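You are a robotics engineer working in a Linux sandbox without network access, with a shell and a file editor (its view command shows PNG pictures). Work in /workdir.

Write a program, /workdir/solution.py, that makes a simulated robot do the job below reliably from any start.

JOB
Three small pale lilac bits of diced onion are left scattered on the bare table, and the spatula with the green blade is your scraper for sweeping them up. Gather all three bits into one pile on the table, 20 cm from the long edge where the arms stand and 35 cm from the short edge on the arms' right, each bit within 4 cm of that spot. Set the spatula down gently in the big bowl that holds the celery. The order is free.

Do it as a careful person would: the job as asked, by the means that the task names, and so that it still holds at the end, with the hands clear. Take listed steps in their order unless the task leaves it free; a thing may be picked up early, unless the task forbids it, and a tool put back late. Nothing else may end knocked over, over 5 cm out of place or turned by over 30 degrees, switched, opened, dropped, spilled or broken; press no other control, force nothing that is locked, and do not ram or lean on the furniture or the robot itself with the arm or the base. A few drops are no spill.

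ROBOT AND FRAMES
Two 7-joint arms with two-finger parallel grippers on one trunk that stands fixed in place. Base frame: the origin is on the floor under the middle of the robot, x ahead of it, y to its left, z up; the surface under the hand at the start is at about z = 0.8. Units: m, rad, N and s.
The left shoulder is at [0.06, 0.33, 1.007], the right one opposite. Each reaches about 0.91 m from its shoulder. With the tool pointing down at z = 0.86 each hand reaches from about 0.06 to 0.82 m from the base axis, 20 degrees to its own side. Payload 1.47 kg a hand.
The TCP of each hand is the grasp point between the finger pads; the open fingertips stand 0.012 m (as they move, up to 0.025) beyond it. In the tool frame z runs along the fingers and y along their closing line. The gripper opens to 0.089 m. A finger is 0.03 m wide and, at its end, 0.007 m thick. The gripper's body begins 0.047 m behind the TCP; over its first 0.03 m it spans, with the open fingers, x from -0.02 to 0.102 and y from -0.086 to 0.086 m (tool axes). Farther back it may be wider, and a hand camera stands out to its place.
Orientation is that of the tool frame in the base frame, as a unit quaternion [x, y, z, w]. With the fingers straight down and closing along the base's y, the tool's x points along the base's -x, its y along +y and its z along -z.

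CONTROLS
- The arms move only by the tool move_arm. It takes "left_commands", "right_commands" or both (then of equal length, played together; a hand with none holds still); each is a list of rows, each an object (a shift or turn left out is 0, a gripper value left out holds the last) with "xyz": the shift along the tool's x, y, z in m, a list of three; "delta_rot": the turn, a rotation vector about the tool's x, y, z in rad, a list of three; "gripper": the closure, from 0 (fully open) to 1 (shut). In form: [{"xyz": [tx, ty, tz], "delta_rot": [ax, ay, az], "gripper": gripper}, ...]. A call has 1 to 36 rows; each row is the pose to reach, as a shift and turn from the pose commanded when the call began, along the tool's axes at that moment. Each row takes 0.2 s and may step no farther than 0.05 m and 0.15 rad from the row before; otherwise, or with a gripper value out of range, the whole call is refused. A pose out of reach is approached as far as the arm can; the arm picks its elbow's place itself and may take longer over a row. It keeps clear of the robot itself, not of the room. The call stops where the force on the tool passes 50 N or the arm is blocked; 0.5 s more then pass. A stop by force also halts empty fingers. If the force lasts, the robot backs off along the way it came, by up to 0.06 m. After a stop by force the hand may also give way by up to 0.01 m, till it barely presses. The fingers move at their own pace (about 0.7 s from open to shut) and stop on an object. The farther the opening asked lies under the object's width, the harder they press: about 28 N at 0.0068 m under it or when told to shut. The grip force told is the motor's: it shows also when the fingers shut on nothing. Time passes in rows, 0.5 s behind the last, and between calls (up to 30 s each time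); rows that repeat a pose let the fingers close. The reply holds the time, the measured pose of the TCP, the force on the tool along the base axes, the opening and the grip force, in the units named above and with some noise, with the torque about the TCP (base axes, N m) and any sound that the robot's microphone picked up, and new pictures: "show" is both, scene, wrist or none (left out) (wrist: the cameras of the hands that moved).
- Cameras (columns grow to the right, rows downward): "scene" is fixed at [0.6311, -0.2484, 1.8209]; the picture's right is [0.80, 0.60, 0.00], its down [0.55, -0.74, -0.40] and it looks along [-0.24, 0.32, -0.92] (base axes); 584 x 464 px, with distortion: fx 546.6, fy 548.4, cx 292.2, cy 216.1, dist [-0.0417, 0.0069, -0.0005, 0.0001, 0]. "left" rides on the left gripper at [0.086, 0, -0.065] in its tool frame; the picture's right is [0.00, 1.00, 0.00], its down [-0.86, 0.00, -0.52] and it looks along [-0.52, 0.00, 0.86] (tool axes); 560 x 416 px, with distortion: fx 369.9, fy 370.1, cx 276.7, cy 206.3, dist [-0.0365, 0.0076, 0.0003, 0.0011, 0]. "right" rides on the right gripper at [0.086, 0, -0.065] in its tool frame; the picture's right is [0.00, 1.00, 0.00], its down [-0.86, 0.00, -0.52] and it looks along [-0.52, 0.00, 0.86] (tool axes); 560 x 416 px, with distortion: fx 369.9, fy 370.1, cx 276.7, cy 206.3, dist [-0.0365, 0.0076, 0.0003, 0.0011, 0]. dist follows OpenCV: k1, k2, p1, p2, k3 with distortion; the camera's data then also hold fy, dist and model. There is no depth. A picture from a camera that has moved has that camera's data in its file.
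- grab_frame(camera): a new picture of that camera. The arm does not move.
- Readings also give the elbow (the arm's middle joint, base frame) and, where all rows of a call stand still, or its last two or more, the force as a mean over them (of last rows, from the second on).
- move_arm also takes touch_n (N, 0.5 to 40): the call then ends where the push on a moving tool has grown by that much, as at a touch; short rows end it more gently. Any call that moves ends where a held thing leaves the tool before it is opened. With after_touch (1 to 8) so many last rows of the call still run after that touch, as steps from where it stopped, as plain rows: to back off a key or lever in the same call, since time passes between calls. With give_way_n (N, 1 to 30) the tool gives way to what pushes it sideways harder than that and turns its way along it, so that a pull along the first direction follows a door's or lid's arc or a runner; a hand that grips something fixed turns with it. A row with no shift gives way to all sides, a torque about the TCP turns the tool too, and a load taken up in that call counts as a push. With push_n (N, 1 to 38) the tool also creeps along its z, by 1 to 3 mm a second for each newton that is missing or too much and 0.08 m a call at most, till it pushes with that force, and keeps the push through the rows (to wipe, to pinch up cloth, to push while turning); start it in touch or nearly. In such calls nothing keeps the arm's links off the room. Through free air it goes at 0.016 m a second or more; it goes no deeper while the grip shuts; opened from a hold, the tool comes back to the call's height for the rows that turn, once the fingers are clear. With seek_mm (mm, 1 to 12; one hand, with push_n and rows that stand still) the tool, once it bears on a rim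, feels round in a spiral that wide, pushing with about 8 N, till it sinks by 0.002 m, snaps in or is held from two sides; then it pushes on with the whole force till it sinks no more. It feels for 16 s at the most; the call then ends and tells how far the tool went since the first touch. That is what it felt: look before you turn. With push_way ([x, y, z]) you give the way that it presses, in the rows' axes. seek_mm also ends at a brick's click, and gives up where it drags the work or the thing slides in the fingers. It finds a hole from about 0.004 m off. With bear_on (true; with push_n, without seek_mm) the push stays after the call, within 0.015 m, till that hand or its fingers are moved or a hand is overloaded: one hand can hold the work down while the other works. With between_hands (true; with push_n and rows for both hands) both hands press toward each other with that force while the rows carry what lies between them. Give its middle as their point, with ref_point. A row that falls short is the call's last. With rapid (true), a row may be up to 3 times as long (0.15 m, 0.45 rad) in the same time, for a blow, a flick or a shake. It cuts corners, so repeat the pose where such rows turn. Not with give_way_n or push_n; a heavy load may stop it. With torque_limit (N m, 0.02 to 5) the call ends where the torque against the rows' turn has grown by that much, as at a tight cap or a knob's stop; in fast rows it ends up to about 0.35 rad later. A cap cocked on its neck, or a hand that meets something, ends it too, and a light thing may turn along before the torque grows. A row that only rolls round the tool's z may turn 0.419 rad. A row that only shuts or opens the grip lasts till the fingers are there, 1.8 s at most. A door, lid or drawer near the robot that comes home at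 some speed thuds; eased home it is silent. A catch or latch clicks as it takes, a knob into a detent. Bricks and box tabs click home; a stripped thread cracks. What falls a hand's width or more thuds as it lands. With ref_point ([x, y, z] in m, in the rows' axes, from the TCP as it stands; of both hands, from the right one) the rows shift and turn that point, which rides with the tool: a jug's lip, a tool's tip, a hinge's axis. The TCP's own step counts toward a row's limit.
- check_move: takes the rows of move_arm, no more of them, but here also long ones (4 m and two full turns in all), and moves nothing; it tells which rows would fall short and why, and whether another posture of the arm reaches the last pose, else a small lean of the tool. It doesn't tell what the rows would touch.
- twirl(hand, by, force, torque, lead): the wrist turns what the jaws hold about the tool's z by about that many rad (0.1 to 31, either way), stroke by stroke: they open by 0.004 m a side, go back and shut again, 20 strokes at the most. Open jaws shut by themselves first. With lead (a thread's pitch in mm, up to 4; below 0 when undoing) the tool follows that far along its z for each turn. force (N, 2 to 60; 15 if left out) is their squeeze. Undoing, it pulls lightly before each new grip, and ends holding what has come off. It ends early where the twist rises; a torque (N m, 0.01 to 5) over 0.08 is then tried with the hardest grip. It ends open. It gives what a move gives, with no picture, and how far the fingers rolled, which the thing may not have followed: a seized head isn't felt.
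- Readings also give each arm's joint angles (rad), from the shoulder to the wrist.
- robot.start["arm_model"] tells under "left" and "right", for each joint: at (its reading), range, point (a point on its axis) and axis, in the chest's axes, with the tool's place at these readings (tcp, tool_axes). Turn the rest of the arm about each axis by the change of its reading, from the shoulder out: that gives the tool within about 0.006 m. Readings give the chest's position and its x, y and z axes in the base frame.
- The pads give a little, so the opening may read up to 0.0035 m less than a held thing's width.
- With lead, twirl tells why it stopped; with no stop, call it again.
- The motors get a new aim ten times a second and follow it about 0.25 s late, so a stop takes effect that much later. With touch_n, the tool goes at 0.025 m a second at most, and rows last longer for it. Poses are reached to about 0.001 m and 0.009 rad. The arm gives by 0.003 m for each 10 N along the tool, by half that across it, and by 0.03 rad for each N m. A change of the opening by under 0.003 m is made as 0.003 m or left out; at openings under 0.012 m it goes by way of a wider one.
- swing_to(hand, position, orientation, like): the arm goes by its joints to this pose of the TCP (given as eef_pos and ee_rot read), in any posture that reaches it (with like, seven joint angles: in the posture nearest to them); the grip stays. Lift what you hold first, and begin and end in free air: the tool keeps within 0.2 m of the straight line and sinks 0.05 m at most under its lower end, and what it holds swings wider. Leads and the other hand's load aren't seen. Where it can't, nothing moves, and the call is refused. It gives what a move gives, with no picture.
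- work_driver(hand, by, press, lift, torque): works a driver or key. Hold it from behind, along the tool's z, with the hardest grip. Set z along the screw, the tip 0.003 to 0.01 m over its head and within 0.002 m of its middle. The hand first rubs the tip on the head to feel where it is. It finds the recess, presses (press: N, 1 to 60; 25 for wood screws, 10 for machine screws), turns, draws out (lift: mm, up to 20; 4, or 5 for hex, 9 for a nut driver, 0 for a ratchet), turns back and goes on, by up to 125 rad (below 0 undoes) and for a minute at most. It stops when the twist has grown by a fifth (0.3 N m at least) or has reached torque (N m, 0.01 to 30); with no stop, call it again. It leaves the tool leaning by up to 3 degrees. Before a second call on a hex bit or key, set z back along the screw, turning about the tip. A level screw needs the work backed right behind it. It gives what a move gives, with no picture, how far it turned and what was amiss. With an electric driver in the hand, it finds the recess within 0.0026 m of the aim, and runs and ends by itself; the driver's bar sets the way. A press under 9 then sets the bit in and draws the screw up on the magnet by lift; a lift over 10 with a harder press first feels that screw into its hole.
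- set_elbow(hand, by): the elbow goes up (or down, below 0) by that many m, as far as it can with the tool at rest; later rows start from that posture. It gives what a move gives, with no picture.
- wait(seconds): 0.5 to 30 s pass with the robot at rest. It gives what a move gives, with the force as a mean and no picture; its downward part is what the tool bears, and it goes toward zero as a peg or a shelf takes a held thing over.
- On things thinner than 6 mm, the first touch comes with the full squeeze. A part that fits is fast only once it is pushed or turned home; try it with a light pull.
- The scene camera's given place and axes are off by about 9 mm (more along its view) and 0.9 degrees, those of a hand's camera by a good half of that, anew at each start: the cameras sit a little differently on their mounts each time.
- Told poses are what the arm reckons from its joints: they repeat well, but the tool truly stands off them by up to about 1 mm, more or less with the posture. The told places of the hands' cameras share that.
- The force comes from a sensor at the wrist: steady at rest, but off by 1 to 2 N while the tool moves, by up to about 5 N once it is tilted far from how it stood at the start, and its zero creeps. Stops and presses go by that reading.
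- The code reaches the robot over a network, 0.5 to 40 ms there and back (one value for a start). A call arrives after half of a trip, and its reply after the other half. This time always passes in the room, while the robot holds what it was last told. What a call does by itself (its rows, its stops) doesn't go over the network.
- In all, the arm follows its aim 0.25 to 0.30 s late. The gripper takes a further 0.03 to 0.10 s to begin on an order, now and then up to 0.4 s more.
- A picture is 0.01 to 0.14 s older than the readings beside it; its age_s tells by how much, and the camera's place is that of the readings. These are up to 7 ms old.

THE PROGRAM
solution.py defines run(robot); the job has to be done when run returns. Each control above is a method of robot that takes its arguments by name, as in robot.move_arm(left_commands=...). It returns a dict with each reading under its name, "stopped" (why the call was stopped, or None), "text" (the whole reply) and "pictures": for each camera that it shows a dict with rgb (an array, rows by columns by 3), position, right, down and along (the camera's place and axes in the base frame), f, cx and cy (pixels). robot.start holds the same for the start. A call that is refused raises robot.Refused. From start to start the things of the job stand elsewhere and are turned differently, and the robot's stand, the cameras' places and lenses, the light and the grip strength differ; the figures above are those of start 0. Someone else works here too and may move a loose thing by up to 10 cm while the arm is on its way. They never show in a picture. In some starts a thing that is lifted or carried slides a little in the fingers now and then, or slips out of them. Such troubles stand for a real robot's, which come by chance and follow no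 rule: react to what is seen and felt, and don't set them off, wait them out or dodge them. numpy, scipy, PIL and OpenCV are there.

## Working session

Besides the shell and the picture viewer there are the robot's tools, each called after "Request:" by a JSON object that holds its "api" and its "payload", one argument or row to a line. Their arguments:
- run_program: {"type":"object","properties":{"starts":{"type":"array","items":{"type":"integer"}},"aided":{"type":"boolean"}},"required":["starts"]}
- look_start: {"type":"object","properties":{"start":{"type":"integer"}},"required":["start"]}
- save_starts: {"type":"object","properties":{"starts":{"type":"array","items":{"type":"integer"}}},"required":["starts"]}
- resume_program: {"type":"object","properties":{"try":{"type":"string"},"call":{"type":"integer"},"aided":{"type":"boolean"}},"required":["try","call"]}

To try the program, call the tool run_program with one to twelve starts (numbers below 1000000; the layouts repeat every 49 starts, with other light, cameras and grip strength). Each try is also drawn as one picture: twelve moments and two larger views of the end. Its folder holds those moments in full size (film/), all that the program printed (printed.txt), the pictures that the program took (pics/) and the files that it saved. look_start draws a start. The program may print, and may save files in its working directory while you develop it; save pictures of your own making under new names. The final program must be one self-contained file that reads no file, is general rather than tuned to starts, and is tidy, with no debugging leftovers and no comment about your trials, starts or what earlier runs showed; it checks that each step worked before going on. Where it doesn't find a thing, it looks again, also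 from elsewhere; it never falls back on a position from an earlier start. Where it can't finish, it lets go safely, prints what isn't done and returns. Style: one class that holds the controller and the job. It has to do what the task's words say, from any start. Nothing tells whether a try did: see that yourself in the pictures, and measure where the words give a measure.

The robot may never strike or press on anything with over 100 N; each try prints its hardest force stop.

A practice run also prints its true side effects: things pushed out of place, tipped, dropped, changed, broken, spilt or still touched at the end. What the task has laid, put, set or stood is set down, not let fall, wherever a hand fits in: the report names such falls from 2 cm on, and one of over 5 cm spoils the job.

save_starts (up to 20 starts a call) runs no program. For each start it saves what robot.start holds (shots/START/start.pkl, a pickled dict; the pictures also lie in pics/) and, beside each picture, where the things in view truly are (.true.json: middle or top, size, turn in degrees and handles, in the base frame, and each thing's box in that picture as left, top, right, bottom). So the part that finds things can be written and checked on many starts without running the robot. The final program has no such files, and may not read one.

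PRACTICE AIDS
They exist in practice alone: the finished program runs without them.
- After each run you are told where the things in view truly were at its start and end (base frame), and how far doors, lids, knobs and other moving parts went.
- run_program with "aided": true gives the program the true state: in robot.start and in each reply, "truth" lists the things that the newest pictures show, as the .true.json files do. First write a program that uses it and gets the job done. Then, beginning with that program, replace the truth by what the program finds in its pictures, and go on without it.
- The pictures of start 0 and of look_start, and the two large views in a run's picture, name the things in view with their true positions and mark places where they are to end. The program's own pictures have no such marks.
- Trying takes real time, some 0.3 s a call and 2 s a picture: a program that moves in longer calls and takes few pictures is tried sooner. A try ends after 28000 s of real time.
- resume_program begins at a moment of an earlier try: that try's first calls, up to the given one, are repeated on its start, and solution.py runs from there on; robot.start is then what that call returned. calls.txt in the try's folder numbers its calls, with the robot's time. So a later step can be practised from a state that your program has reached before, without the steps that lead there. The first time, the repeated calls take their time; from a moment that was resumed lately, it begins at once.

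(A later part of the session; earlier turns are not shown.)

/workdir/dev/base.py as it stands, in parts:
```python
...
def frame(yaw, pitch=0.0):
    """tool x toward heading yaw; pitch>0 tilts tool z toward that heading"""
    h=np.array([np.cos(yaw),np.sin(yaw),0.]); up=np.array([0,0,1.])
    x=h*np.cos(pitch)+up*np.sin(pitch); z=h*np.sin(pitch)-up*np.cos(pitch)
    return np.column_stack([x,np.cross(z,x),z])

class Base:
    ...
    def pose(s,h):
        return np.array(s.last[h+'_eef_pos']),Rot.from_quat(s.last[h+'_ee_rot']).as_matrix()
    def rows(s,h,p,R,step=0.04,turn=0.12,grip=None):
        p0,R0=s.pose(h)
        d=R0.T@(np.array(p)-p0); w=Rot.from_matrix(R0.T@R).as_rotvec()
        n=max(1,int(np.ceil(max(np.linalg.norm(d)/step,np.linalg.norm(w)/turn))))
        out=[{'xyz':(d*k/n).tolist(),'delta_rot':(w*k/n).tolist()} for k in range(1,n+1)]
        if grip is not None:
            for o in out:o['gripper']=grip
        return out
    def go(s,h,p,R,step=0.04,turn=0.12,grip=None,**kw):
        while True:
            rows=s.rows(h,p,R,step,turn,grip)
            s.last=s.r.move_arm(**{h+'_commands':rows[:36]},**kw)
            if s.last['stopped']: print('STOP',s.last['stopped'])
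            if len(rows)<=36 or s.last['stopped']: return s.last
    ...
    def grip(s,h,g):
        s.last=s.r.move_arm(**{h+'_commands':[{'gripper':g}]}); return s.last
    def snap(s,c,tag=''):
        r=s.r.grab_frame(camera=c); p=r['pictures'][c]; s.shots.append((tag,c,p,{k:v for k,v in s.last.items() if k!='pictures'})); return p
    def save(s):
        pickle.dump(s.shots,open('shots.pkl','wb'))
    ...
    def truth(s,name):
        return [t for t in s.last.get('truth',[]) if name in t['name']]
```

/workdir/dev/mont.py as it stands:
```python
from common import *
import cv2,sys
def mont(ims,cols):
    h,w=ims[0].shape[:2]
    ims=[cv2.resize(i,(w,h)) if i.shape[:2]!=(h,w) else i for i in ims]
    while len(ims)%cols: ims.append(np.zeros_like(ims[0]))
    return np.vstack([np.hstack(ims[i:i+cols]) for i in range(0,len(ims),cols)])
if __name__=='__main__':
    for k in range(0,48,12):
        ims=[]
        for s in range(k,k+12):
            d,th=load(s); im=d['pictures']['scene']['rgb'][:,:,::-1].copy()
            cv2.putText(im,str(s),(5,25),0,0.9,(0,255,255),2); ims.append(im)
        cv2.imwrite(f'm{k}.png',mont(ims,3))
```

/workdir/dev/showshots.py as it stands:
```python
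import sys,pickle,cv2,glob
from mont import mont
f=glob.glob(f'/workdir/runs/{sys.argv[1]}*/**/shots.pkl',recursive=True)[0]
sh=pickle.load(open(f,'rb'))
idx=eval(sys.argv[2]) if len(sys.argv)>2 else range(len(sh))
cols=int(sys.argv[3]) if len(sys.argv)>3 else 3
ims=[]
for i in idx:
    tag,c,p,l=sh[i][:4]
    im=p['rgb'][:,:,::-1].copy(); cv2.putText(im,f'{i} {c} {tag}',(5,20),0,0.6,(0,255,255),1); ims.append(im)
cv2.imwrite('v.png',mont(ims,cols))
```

View /workdir/dev/v.png

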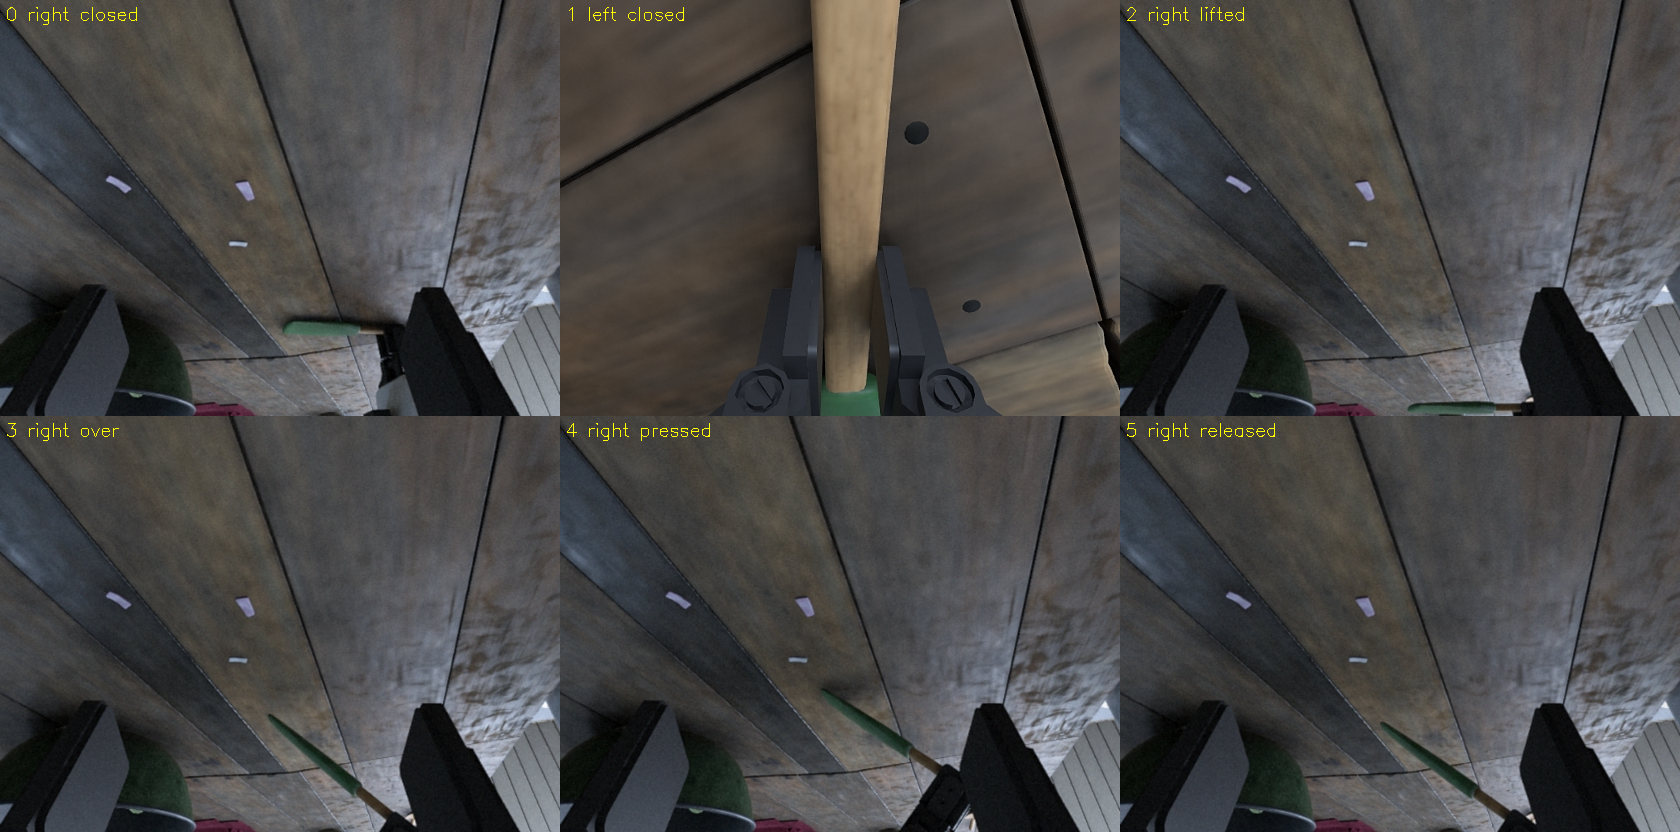

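```bash
cd /workdir; cat > dev/e4.py <<'E'
def run(robot):
    b=Base(robot); h='left'
    def tr():
        r=robot.grab_frame(camera='scene')
        o=sorted([t for t in r['truth'] if 'onion' in t['name']],key=lambda t:t['size'][0])
        return o,[t for t in r['truth'] if 'spat' in t['name']]
    sp=b.truth('spatula')[0]; yaw=np.radians(sp['yaw']); c=np.array(sp['centre']); d=np.array([np.cos(yaw),np.sin(yaw),0])
    b.go('right',[0.2,-0.45,1.15],frame(np.radians(180)))
    L=0.155
    g=c+d*(0.133-L); g[2]=0.8
    R=frame(yaw+np.pi)
    b.go(h,g+[0,0,0.12],R,grip=0.5)
    b.go(h,g+[0,0,0.0274],R,grip=0.5)
    r=b.grip(h,1.0)
    p,_=b.pose(h); b.go(h,p+[0,0,0.1],R)
    t0=c+d*0.133; tip=R.T@(t0-p)
    for pitch in (50,35,20):
      R2=frame(np.radians(270),np.radians(pitch))
      for k in (0,2):
        for mode,sg in (('push',1),('pull',-1)):
            o,s=tr()
            if len(o)<3: print('lost',o); return
            bit=np.array(o[k]['centre']); bit[2]=0.8; u=np.array([0,sg,0.])
            w=bit-u*0.025
            b.go(h,w-R2@tip+[0,0,0.04],R2)
            b.go(h,w-R2@tip+[0,0,0.007],R2)
            p,_=b.pose(h)
            b.last=robot.move_arm(left_commands=b.rows(h,p+[0,0,-0.015],R2,step=0.001),touch_n=1.5)
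            p,_=b.pose(h); F0=b.last['left_contact_force']; dz=(p+R2@tip)[2]-0.8
            Fs=[]
            for j in range(2):
                b.last=robot.move_arm(left_commands=[{'xyz':list(R2.T@u*0.01*i)} for i in range(1,5)]); Fs.append(b.last['left_contact_force'])
            p,Rm=b.pose(h); dz2=(p+Rm@tip)[2]-0.8
            b.go(h,p-u*0.015+[0,0,0.003],R2); p,_=b.pose(h); b.go(h,p+[0,0,0.04],R2)
            b.go(h,np.array([0.45,0.15,0.84])-R2@tip,R2)
            o,s=tr()
            print(pitch,k,mode,'dz %.4f %.4f'%(dz,dz2),F0,Fs,'moved',[(np.array(o[k]['centre'])-bit).round(3).tolist(),o[k]['tilt']] if len(o)==3 else o,s and s[0]['tilt'])
E
cat dev/base.py dev/e4.py > solution.py
```

```text
(no output)
```

Request:
{"api": "run_program", "payload": {
  "starts": [4],
  "aided": true
}}

```text
start 4: the program ran to its end; ended at 161 s after 125 calls; force stops 0; side effects: none; picture: runs/008_start4/film.png
truly, at the start (base frame, m): silicone spatula middle [0.37, 0.279, 0.806], turned -26.0 degrees; onion piece middle [0.48, 0.011, 0.801], turned -42.0 degrees; plank table top [0.72, 0.46, 0.8], turned -90.0 degrees; onion piece middle [0.535, -0.092, 0.801], turned 130.0 degrees; onion piece middle [0.449, -0.058, 0.802], turned 121.0 degrees; enamel bowl middle [0.721, 0.155, 0.849], turned -90.0 degrees
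truly, at the end (base frame, m): silicone spatula middle [0.331, 0.297, 0.807], turned -26.0 degrees; onion piece middle [0.48, 0.011, 0.801], turned -42.0 degrees; plank table top [0.72, 0.46, 0.8], turned -90.0 degrees; onion piece middle [0.535, -0.092, 0.801], turned 130.0 degrees; onion piece middle [0.449, -0.058, 0.802], turned 121.0 degrees; enamel bowl middle [0.721, 0.155, 0.849], turned -90.0 degrees; celery stick middle [0.67, 0.155, 0.808], turned -92.0 degrees; celery stick middle [0.718, 0.167, 0.838], turned -92.0 degrees; celery stick middle [0.738, 0.148, 0.808], turned -91.0 degrees; celery stick middle [0.766, 0.153, 0.808], turned -89.0 degrees; casserole lid middle [0.82, -0.22, 0.934], turned -10.0 degrees; dutch oven middle [0.82, -0.22, 0.856], turned -10.0 degrees
50 0 push dz -0.0079 -0.0083 [0.4, 0.3, 0.1] [[0.0, 0.1, 0.2], [0.2, 0.1, 0.1]] moved [[0.0, 0.0, 0.001], 0] 0
50 0 pull dz -0.0086 -0.0088 [0.0, 0.4, 0.2] [[0.1, 0.5, 0.0], [0.1, 0.5, -0.2]] moved [[0.0, 0.0, 0.001], 0] 0
50 2 push dz -0.0087 -0.0090 [0.0, 0.4, 0.0] [[0.2, 0.3, -0.1], [0.3, 0.1, 0.0]] moved [[0.0, 0.0, 0.002], 0] 0
50 2 pull dz -0.0081 -0.0087 [0.2, 0.6, 0.0] [[0.2, 0.3, -0.1], [0.0, 0.7, 0.1]] moved [[0.0, 0.0, 0.002], 0] 0
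35 0 push dz -0.0079 -0.0081 [-0.3, 0.4, -0.1] [[0.0, 0.3, -0.3], [-0.5, 0.2, -0.2]] moved [[0.0, 0.0, 0.001], 0] 0
35 0 pull dz -0.0080 -0.0074 [-0.1, 0.4, 0.0] [[0.2, 0.4, -0.2], [0.1, 0.2, 0.0]] moved [[0.0, 0.0, 0.001], 0] 0
35 2 push dz -0.0077 -0.0077 [0.1, 0.3, -0.3] [[0.2, 0.3, -0.3], [-0.2, -0.1, -0.2]] moved [[0.0, 0.0, 0.002], 0] 0
35 2 pull dz -0.0078 -0.0078 [-0.3, 0.2, -0.3] [[-0.1, 0.2, -0.2], [0.0, 0.3, -0.2]] moved [[0.0, 0.0, 0.002], 0] 0
20 0 push dz -0.0082 -0.0088 [-0.1, 0.1, -0.1] [[-0.1, 0.1, -0.2], [-0.4, -0.1, -0.1]] moved [[0.0, 0.0, 0.001], 0] 0
20 0 pull dz -0.0082 -0.0079 [-0.3, 0.2, -0.1] [[-0.2, 0.3, 0.0], [-0.1, 0.0, -0.2]] moved [[0.0, 0.0, 0.001], 0] 0
20 2 push dz 0.0232 0.0236 [-0.1, 0.1, -0.2] [[-0.3, 0.0, -0.2], [-0.4, -0.3, -0.1]] moved [[0.0, 0.0, 0.002], 0] 0
20 2 pull dz -0.0079 -0.0084 [0.0, 0.1, -0.2] [[-0.4, 0.1, -0.4], [-0.1, 0.4, -0.5]] moved [[0.0, 0.0, 0.002], 0] 0
```

View /workdir/runs/008_start4/film.png

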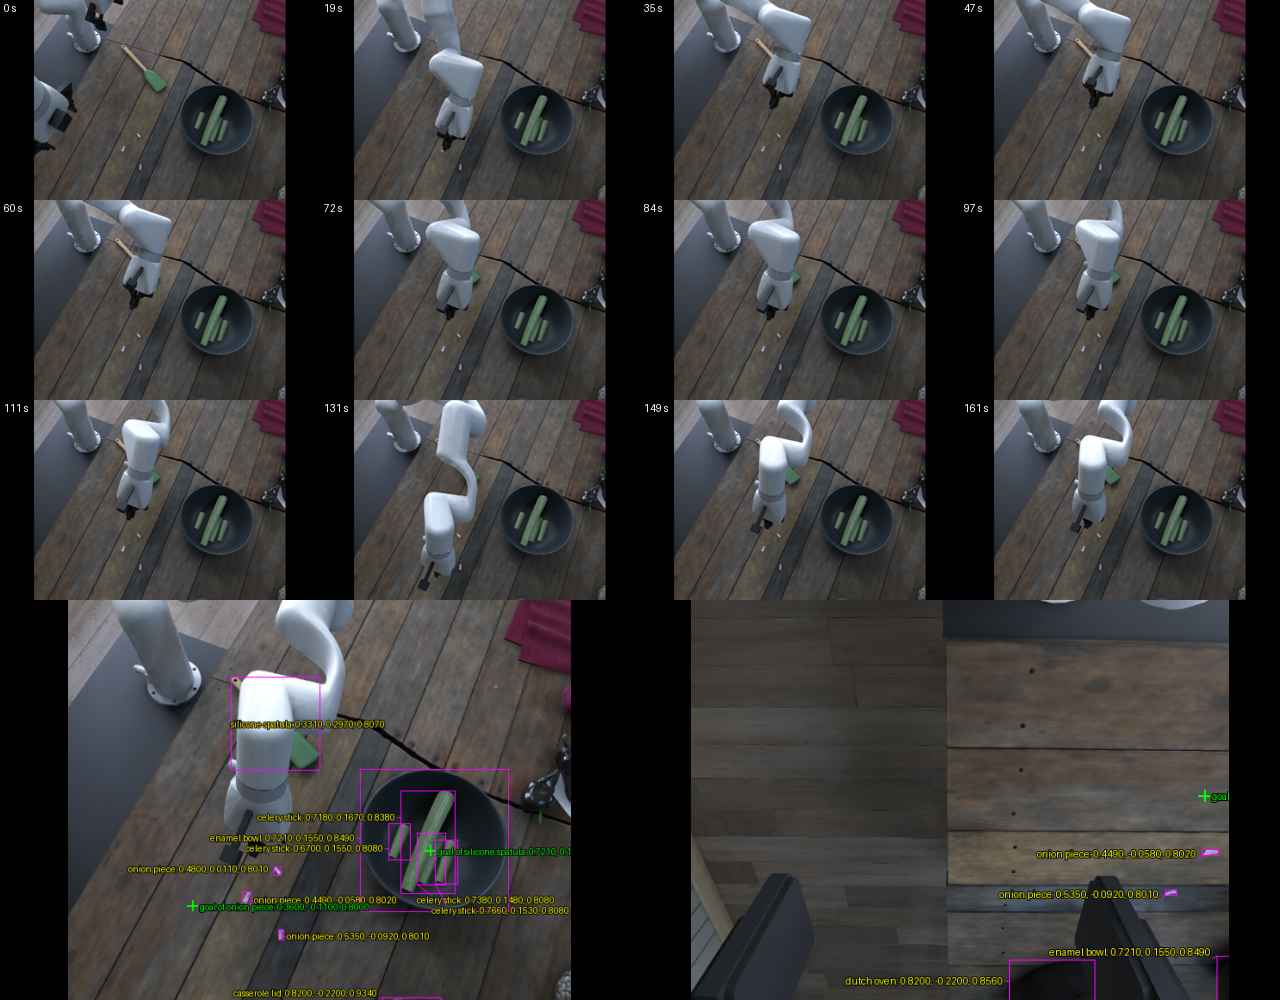

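```bash
cd /workdir/runs; head -8 008_start4/calls.txt; head -8 007_start4/calls.txt; ls 008_start4/film
```

```text
1 2.7 s move_arm
2 4.9 s move_arm
3 6.0 s move_arm
4 7.3 s move_arm
5 8.5 s move_arm
6 8.5 s grab_frame
7 12.7 s move_arm
8 13.5 s move_arm
1 3.8 s move_arm
2 6.0 s move_arm
3 7.1 s move_arm
4 9.3 s move_arm
5 10.1 s move_arm
6 11.2 s move_arm
7 11.2 s grab_frame
8 11.2 s grab_frame
00_0s.png
01_19s.png
02_35s.png
03_47s.png
04_60s.png
05_72s.png
06_84s.png
07_97s.png
08_111s.png
09_131s.png
10_149s.png
11_161s.png
```

```bash
cd /workdir; python3 - <<'E'
s=open('dev/e4.py').read()
s=s.replace("""    b.go(h,g+[0,0,0.0274],R,grip=0.5)
    r=b.grip(h,1.0)
""","""    for k in range(2):
        sp=[t for t in robot.grab_frame(camera='left')['truth'] if 'spat' in t['name']][0]; print(sp['centre'],sp['yaw'])
        yaw=np.radians(sp['yaw']); c=np.array(sp['centre']); d=np.array([np.cos(yaw),np.sin(yaw),0])
        g=c+d*(0.133-L); g[2]=0.8; R=frame(yaw+np.pi)
        b.go(h,g+[0,0,0.06 if k==0 else 0.0274],R,grip=0.5)
    r=b.grip(h,1.0); print(r['left_opening'],r['left_eef_pos'])
    if not 0.012<r['left_opening']<0.021: return
""")
open('dev/e4.py','w').write(s)
E
cat dev/base.py dev/e4.py > solution.py
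```

```text
(no output)
```

Request:
{"api": "run_program", "payload": {
  "starts": [4],
  "aided": true
}}

```text
start 4: the program ran to its end; ended at 143 s after 128 calls; force stops 0; side effects: scraper is still touched; picture: runs/009_start4/film.png
truly, at the start (base frame, m): silicone spatula middle [0.37, 0.279, 0.806], turned -26.0 degrees; onion piece middle [0.48, 0.011, 0.801], turned -42.0 degrees; plank table top [0.72, 0.46, 0.8], turned -90.0 degrees; onion piece middle [0.535, -0.092, 0.801], turned 130.0 degrees; onion piece middle [0.449, -0.058, 0.802], turned 121.0 degrees; enamel bowl middle [0.721, 0.155, 0.849], turned -90.0 degrees
truly, at the end (base frame, m): silicone spatula middle [0.452, 0.024, 0.887], turned 90.0 degrees; onion piece middle [0.481, -0.009, 0.801], turned -12.0 degrees; plank table top [0.72, 0.46, 0.8], turned -90.0 degrees; onion piece middle [0.535, -0.092, 0.801], turned 130.0 degrees; onion piece middle [0.438, -0.08, 0.802], turned 128.0 degrees; enamel bowl middle [0.721, 0.155, 0.849], turned -90.0 degrees; celery stick middle [0.67, 0.155, 0.808], turned -92.0 degrees; celery stick middle [0.718, 0.167, 0.838], turned -92.0 degrees; celery stick middle [0.738, 0.148, 0.808], turned -91.0 degrees; celery stick middle [0.766, 0.153, 0.808], turned -89.0 degrees; casserole lid middle [0.82, -0.22, 0.934], turned -10.0 degrees; dutch oven middle [0.82, -0.22, 0.856], turned -10.0 degrees
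[0.37, 0.279, 0.806] -26.0
[0.37, 0.279, 0.806] -26.0
0.0167 [0.3498, 0.2885, 0.8268]
50 0 push dz 0.0016 0.0015 [0.4, 0.1, 0.1] [[0.5, -0.3, -0.1], [0.0, 0.1, -0.1]] moved [[-0.004, 0.058, 0.001], 0] 51
50 0 pull dz 0.0008 0.0004 [0.3, 0.1, 0.0] [[0.3, 0.4, 0.2], [0.0, 0.8, -0.1]] moved [[0.004, -0.065, 0.001], 0] 50
50 2 push dz 0.0002 0.0005 [0.0, 0.0, 0.2] [[0.0, 0.2, -0.2], [0.0, 0.0, -0.4]] moved [[-0.004, 0.066, 0.002], 0] 50
50 2 pull dz 0.0001 0.0000 [0.3, 0.3, 0.4] [[0.2, 0.7, -0.7], [-0.1, 0.6, -0.6]] moved [[-0.002, -0.075, 0.002], 0] 50
35 0 push dz -0.0000 0.0001 [0.1, 0.3, -0.2] [[0.4, 0.3, -0.4], [0.0, 0.2, -0.7]] moved [[0.001, 0.06, 0.001], 0] 34
35 0 pull dz -0.0007 -0.0000 [0.4, 0.1, 0.3] [[0.1, 0.5, -0.2], [0.2, 0.6, -1.1]] moved [[0.0, -0.065, 0.001], 0] 34
35 2 push dz -0.0007 -0.0006 [0.1, 0.0, 0.0] [[0.2, 0.0, -1.1], [0.1, 0.5, -1.1]] moved [[-0.002, 0.068, 0.002], 0] 34
35 2 pull dz -0.0011 -0.0012 [0.2, 0.2, -0.2] [[0.4, 0.3, -0.1], [0.1, 0.4, 0.2]] moved [[-0.002, -0.076, 0.002], 0] 34
20 0 push dz -0.0013 -0.0012 [0.0, -0.1, -0.2] [[0.2, 0.5, -0.4], [0.0, -0.6, 0.3]] moved [[0.0, 0.059, 0.001], 0] 19
20 0 pull dz -0.0010 -0.0010 [-0.5, 0.3, 0.3] [[-0.2, 0.2, 0.3], [-0.2, 0.2, -0.1]] moved [[0.0, -0.067, 0.001], 0] 18
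20 2 push dz 0.0246 0.0247 [-0.1, 0.2, -0.8] [[-0.4, 0.3, -1.1], [0.0, 0.5, -0.7]] moved [[0.0, 0.0, 0.002], 0] 18
20 2 pull dz -0.0008 -0.0010 [-0.3, 0.2, -0.3] [[0.1, 0.1, -0.6], [-0.3, 0.1, -0.4]] moved [[-0.001, -0.005, 0.002], 0] 18
```

```bash
cd /workdir; cat > dev/e5.py <<'E'
def run(robot):
    b=Base(robot)
    for c in ('left','right','scene'): b.shots.append(('start',c,robot.start['pictures'][c],{'truth':robot.start.get('truth')}))
    def view(h,x,y,z=1.25):
        R=frame(np.radians(270),np.radians(28)); p=np.array([x,y,z])-R@[0.086,0,-0.065]
        r=b.go(h,p,R); print(h,x,y,np.round(b.pose(h)[0]-p,3),r[h+'_joint angles'])
        b.snap(h,f'{x} {y}')
    for x,y in ((0.58,0.17),(0.36,0.25),(0.50,0.45)): view('left',x,y)
    r=b.go('left',[0.2,0.65,1.15],frame(np.radians(330),0.3)); print(r['left_joint angles'])
    for x,y in ((0.36,-0.02),(0.60,-0.10),(0.56,-0.36),(0.36,-0.42),(0.34,-0.24)): view('right',x,y)
    r=b.go('right',[0.2,-0.65,1.15],frame(np.radians(290),0.3)); print(r['right_joint angles'])
    b.snap('scene','parked')
    b.save()
E
cat dev/base.py dev/e5.py > solution.py
```

```text
(no output)
```

Request:
{"api": "run_program", "payload": {
  "starts": [35],
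  "aided": true
}}

```text
start 35: the program ran to its end; ended at 20 s after 19 calls; force stops 0; side effects: none; picture: runs/010_start35/film.png
truly, at the start (base frame, m): silicone spatula middle [0.622, 0.323, 0.806], turned -143.0 degrees; onion piece middle [0.424, 0.03, 0.801], turned -157.0 degrees; plank table top [0.82, 0.36, 0.8], turned -90.0 degrees; onion piece middle [0.299, -0.408, 0.801], turned 96.0 degrees; onion piece middle [0.502, -0.087, 0.802], turned -134.0 degrees; enamel bowl middle [0.821, 0.055, 0.849], turned -90.0 degrees
truly, at the end (base frame, m): silicone spatula middle [0.622, 0.323, 0.806], turned -143.0 degrees; onion piece middle [0.424, 0.03, 0.801], turned -157.0 degrees; plank table top [0.82, 0.36, 0.8], turned -90.0 degrees; onion piece middle [0.299, -0.408, 0.801], turned 96.0 degrees; onion piece middle [0.502, -0.087, 0.802], turned -134.0 degrees; enamel bowl middle [0.821, 0.055, 0.849], turned -90.0 degrees; wooden spoon middle [0.4, 0.85, 0.808], turned -90.0 degrees
left 0.58 0.17 [ 0.    -0.    -0.001] [0.363, 0.192, -0.431, 1.37, 0.567, 1.621, -1.607]
left 0.36 0.25 [ 0.     0.001 -0.001] [0.332, -0.609, -0.401, 2.087, 0.265, 1.621, -1.564]
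left 0.5 0.45 [ 0.001 -0.    -0.001] [0.11, 0.325, -0.923, 1.243, 0.641, 2.018, -2.218]
[-0.195, -0.613, -0.785, 1.895, -0.115, 1.653, -1.428]
right 0.36 -0.02 [ 0.001 -0.051  0.001] [3.063, -0.595, -1.569, 1.206, -0.656, 2.236, -2.981]
right 0.6 -0.1 [-0.236  0.027  0.001] [3.061, -0.52, -1.669, 1.218, -0.593, 2.19, -3.056]
right 0.56 -0.36 [-0.127  0.187  0.   ] [3.028, -1.129, -0.899, 1.222, -1.318, 2.721, -3.063]
right 0.36 -0.42 [ 0.061  0.207 -0.   ] [2.887, -1.157, -0.848, 1.368, -1.215, 2.73, -3.056]
right 0.34 -0.24 [ 0.001 -0.001 -0.   ] [2.758, -1.162, -0.775, 1.651, -0.873, 2.726, -2.986]
[2.506, -1.236, -0.621, 1.848, -0.754, 2.733, -3.054]
```

```bash
cd /workdir/runs; d=$(ls -d 0* | tail -1); echo $d; cd ../dev; python3 showshots.py $d "range(3,12)"
```

```text
010_start35
```

View /workdir/dev/v.png

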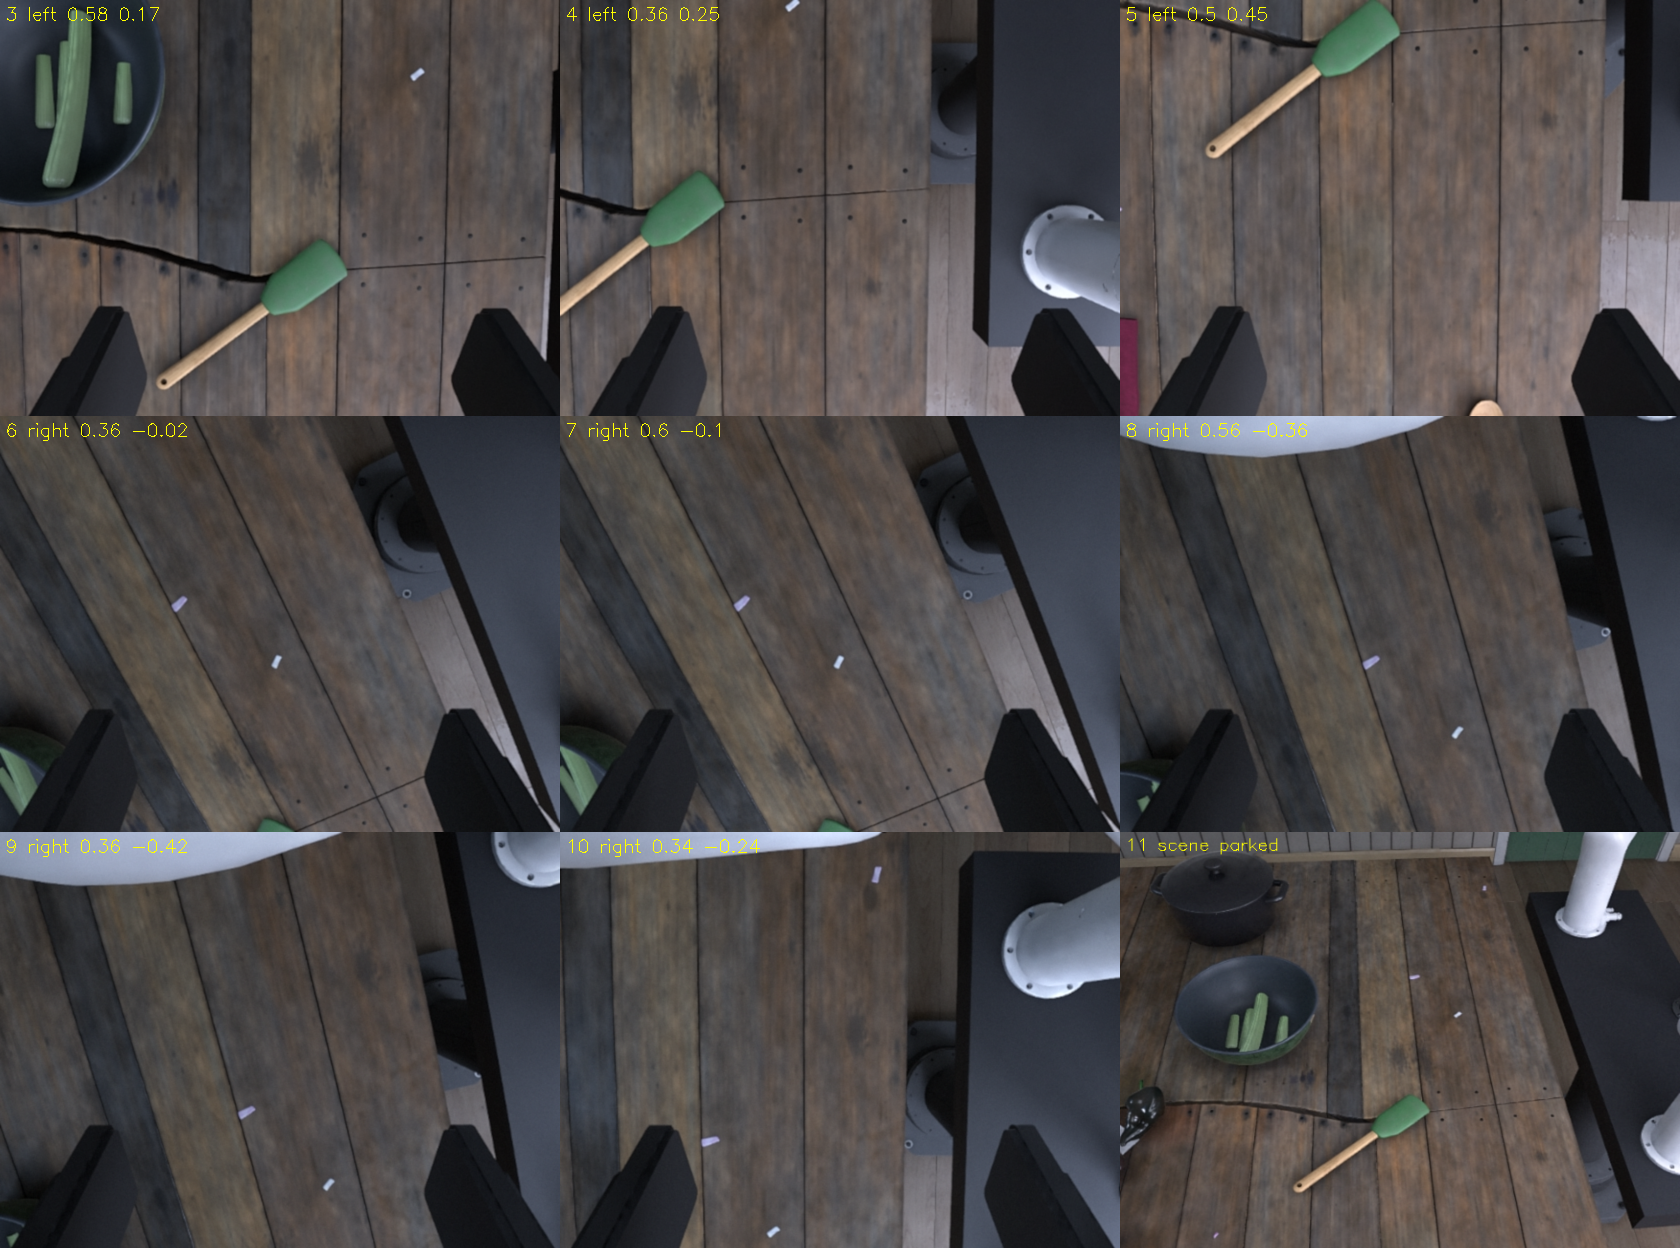

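```bash
cd /workdir; cat > dev/e5.py <<'E'
def run(robot):
    b=Base(robot)
    for c in ('left','right','scene'): b.shots.append(('start',c,robot.start['pictures'][c],{'truth':robot.start.get('truth')}))
    def view(h,x,y,z=1.25):
        R=frame(np.radians(270 if h=='left' else 90),np.radians(28)); p=np.array([x,y,z])-R@[0.086,0,-0.065]
        r=b.go(h,p,R)
        if np.abs(b.pose(h)[0]-p).max()>0.004: print(h,x,y,np.round(b.pose(h)[0]-p,3),r[h+'_joint angles'])
        r=robot.grab_frame(camera=h); b.shots.append((f'{x} {y}',h,r['pictures'][h],{'truth':r.get('truth')}))
    for x,y in ((0.34,-0.24),(0.33,-0.46),(0.52,-0.42),(0.68,-0.34),(0.64,-0.16)): view('right',x,y) if 0 else None
    for x,y in ((0.36,0.22),(0.66,0.22),(0.52,0.48),(0.33,0.50)): view('left',x,y)
    r=b.go('left',[0.2,0.65,1.15],frame(np.radians(330),0.3))
    for x,y in ((0.34,-0.12),(0.64,-0.12),(0.68,-0.34),(0.50,-0.44),(0.31,-0.44)): view('right',x,y)
    r=b.go('right',[0.2,-0.65,1.15],frame(np.radians(30),0.3))
    b.save()
E
cat dev/base.py dev/e5.py > solution.py
```

```text
(no output)
```

Request:
{"api": "run_program", "payload": {
  "starts": [35,5,46,26,20,7],
  "aided": true
}}

```text
start 35: the program ran to its end; ended at 27 s after 20 calls; force stops 0; side effects: none; picture: runs/011_start35/film.png
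truly, at the start (base frame, m): silicone spatula middle [0.622, 0.323, 0.806], turned -143.0 degrees; onion piece middle [0.424, 0.03, 0.801], turned -157.0 degrees; plank table top [0.82, 0.36, 0.8], turned -90.0 degrees; onion piece middle [0.299, -0.408, 0.801], turned 96.0 degrees; onion piece middle [0.502, -0.087, 0.802], turned -134.0 degrees; enamel bowl middle [0.821, 0.055, 0.849], turned -90.0 degrees
truly, at the end (base frame, m): silicone spatula middle [0.622, 0.323, 0.806], turned -143.0 degrees; onion piece middle [0.424, 0.03, 0.801], turned -157.0 degrees; plank table top [0.82, 0.36, 0.8], turned -90.0 degrees; onion piece middle [0.502, -0.087, 0.802], turned -134.0 degrees; enamel bowl middle [0.821, 0.055, 0.849], turned -90.0 degrees; wooden spoon middle [0.4, 0.85, 0.808], turned -90.0 degrees
right 0.68 -0.34 [-0.014  0.072 -0.002] [-0.112, 0.833, -0.391, 0.361, 0.85, 2.039, -1.599]

start 5: the program ran to its end; ended at 27 s after 20 calls; force stops 0; side effects: none; picture: runs/011_start5/film.png
truly, at the start (base frame, m): silicone spatula middle [0.371, 0.129, 0.806], turned 89.0 degrees; onion piece middle [0.249, 0.066, 0.801], turned -55.0 degrees; plank table top [0.72, 0.46, 0.8], turned -90.0 degrees; onion piece middle [0.559, -0.155, 0.801], turned 50.0 degrees; onion piece middle [0.698, -0.025, 0.802], turned -21.0 degrees; enamel bowl middle [0.721, 0.155, 0.849], turned -90.0 degrees; celery stick middle [0.67, 0.155, 0.808], turned -92.0 degrees
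truly, at the end (base frame, m): silicone spatula middle [0.371, 0.129, 0.806], turned 89.0 degrees; onion piece middle [0.249, 0.066, 0.801], turned -55.0 degrees; plank table top [0.72, 0.46, 0.8], turned -90.0 degrees; onion piece middle [0.559, -0.155, 0.801], turned 50.0 degrees; onion piece middle [0.698, -0.025, 0.802], turned -21.0 degrees; enamel bowl middle [0.721, 0.155, 0.849], turned -90.0 degrees
right 0.68 -0.34 [-0.015  0.073 -0.002] [-0.096, 0.84, -0.48, 0.358, 0.925, 2.056, -1.602]

start 46: the program ran to its end; ended at 28 s after 20 calls; force stops 0; side effects: none; picture: runs/011_start46/film.png
truly, at the start (base frame, m): silicone spatula middle [0.298, 0.228, 0.806], turned 88.0 degrees; onion piece middle [0.273, -0.1, 0.801], turned -115.0 degrees; plank table top [0.77, 0.51, 0.8], turned -90.0 degrees; onion piece middle [0.351, -0.256, 0.801], turned 148.0 degrees; onion piece middle [0.67, -0.245, 0.802], turned -171.0 degrees; enamel bowl middle [0.771, 0.205, 0.849], turned -90.0 degrees
truly, at the end (base frame, m): silicone spatula middle [0.298, 0.228, 0.806], turned 88.0 degrees; plank table top [0.77, 0.51, 0.8], turned -90.0 degrees; onion piece middle [0.351, -0.256, 0.801], turned 148.0 degrees; onion piece middle [0.67, -0.245, 0.802], turned -171.0 degrees; enamel bowl middle [0.771, 0.205, 0.849], turned -90.0 degrees
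right 0.68 -0.34 [-0.015  0.072 -0.   ] [-0.115, 0.867, -0.482, 0.3, 0.946, 2.07, -1.587]

start 26: the program ran to its end; ended at 28 s after 20 calls; force stops 0; side effects: none; picture: runs/011_start26/film.png
truly, at the start (base frame, m): silicone spatula middle [0.401, 0.233, 0.806], turned 25.0 degrees; plank table top [0.72, 0.41, 0.8], turned -90.0 degrees; onion piece middle [0.266, -0.477, 0.801], turned 105.0 degrees; onion piece middle [0.316, -0.025, 0.802], turned -79.0 degrees; enamel bowl middle [0.721, 0.105, 0.849], turned -90.0 degrees; celery stick middle [0.67, 0.105, 0.808], turned -92.0 degrees
truly, at the end (base frame, m): silicone spatula middle [0.401, 0.233, 0.806], turned 25.0 degrees; plank table top [0.72, 0.41, 0.8], turned -90.0 degrees; onion piece middle [0.266, -0.477, 0.801], turned 105.0 degrees; onion piece middle [0.316, -0.025, 0.802], turned -79.0 degrees; enamel bowl middle [0.721, 0.105, 0.849], turned -90.0 degrees; wooden spoon middle [0.3, 0.9, 0.808], turned -90.0 degrees
right 0.68 -0.34 [-0.015  0.072  0.001] [-0.106, 0.84, -0.428, 0.342, 0.878, 2.051, -1.599]

start 20: the program ran to its end; ended at 26 s after 20 calls; force stops 0; side effects: none; picture: runs/011_start20/film.png
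truly, at the start (base frame, m): silicone spatula middle [0.244, 0.297, 0.806], turned -129.0 degrees; onion piece middle [0.203, -0.177, 0.801], turned 117.0 degrees; plank table top [0.72, 0.46, 0.8], turned -90.0 degrees; onion piece middle [0.382, -0.272, 0.801], turned -70.0 degrees; onion piece middle [0.429, -0.178, 0.802], turned -24.0 degrees; enamel bowl middle [0.721, 0.155, 0.849], turned -90.0 degrees
truly, at the end (base frame, m): silicone spatula middle [0.244, 0.297, 0.806], turned -129.0 degrees; onion piece middle [0.203, -0.177, 0.801], turned 117.0 degrees; plank table top [0.72, 0.46, 0.8], turned -90.0 degrees; onion piece middle [0.382, -0.272, 0.801], turned -70.0 degrees; onion piece middle [0.429, -0.178, 0.802], turned -24.0 degrees; enamel bowl middle [0.721, 0.155, 0.849], turned -90.0 degrees
right 0.68 -0.34 [-0.014  0.061  0.001] [-0.096, 0.834, -0.55, 0.368, 0.974, 2.054, -1.635]

start 7: the program ran to its end; ended at 28 s after 20 calls; force stops 0; side effects: none; picture: runs/011_start7/film.png
truly, at the start (base frame, m): silicone spatula middle [0.526, 0.485, 0.806], turned 81.0 degrees; plank table top [0.72, 0.51, 0.8], turned -90.0 degrees; onion piece middle [0.545, -0.098, 0.801], turned 57.0 degrees; onion piece middle [0.392, 0.041, 0.802], turned 68.0 degrees; enamel bowl middle [0.721, 0.205, 0.849], turned -90.0 degrees
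truly, at the end (base frame, m): silicone spatula middle [0.526, 0.485, 0.806], turned 81.0 degrees; plank table top [0.72, 0.51, 0.8], turned -90.0 degrees; onion piece middle [0.545, -0.098, 0.801], turned 57.0 degrees; onion piece middle [0.392, 0.041, 0.802], turned 68.0 degrees; enamel bowl middle [0.721, 0.205, 0.849], turned -90.0 degrees
right 0.68 -0.34 [-0.015  0.074 -0.002] [-0.157, 0.815, -0.12, 0.379, 0.62, 2.002, -1.566]
```

```bash
cd /workdir/runs; ls; cd ../dev; python3 showshots.py "*start46" "range(3,12)"
```

```text
002_start1
005_start0
006_start4
007_start4
008_start4
009_start4
010_start35
011_start20
011_start26
011_start35
011_start46
011_start5
011_start7
```

View /workdir/dev/v.png

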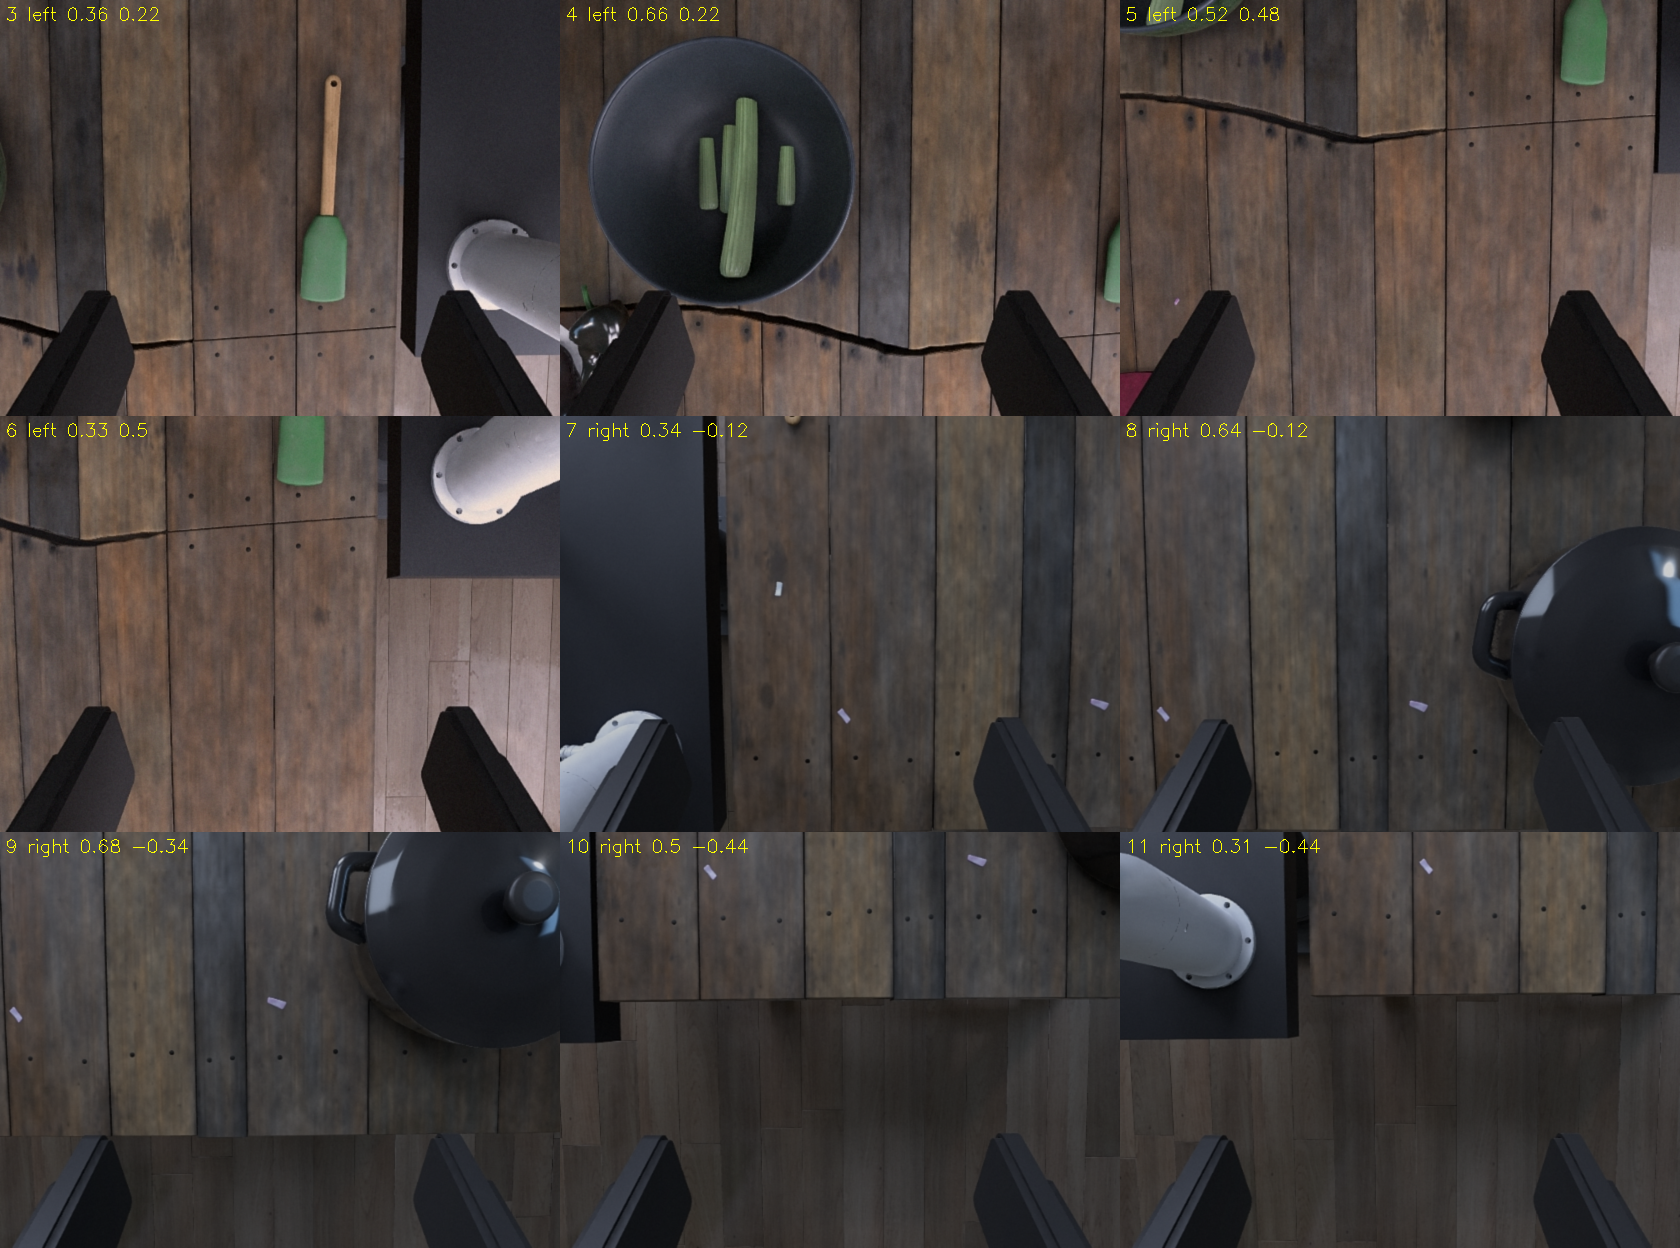

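```bash
cd /workdir; cat > dev/e5.py <<'E'
def run(robot):
    b=Base(robot)
    for c in ('left','right','scene'): b.shots.append(('start',c,robot.start['pictures'][c],{'truth':robot.start.get('truth')}))
    def view(h,x,y,z=1.25):
        R=frame(np.radians(270 if h=='left' else 90),np.radians(28)); p=np.array([x,y,z])-R@[0.086,0,-0.065]
        r=b.go(h,p,R)
        if np.abs(b.pose(h)[0]-p).max()>0.004: print(h,x,y,np.round(b.pose(h)[0]-p,3),r[h+'_joint angles'])
        r=robot.grab_frame(camera=h); b.shots.append((f'{x} {y}',h,r['pictures'][h],{'truth':r.get('truth')}))
    for x,y in ((0.34,0.18),(0.66,0.16),(0.56,0.42),(0.33,0.44)): view('left',x,y)
    r=b.go('left',[0.2,0.65,1.15],frame(np.radians(330),0.3))
    for x,y in ((0.34,-0.10),(0.64,-0.08),(0.62,-0.28),(0.50,-0.44),(0.31,-0.40)): view('right',x,y)
    b.save()
E
cat dev/base.py dev/e5.py > solution.py
```

```text
(no output)
```

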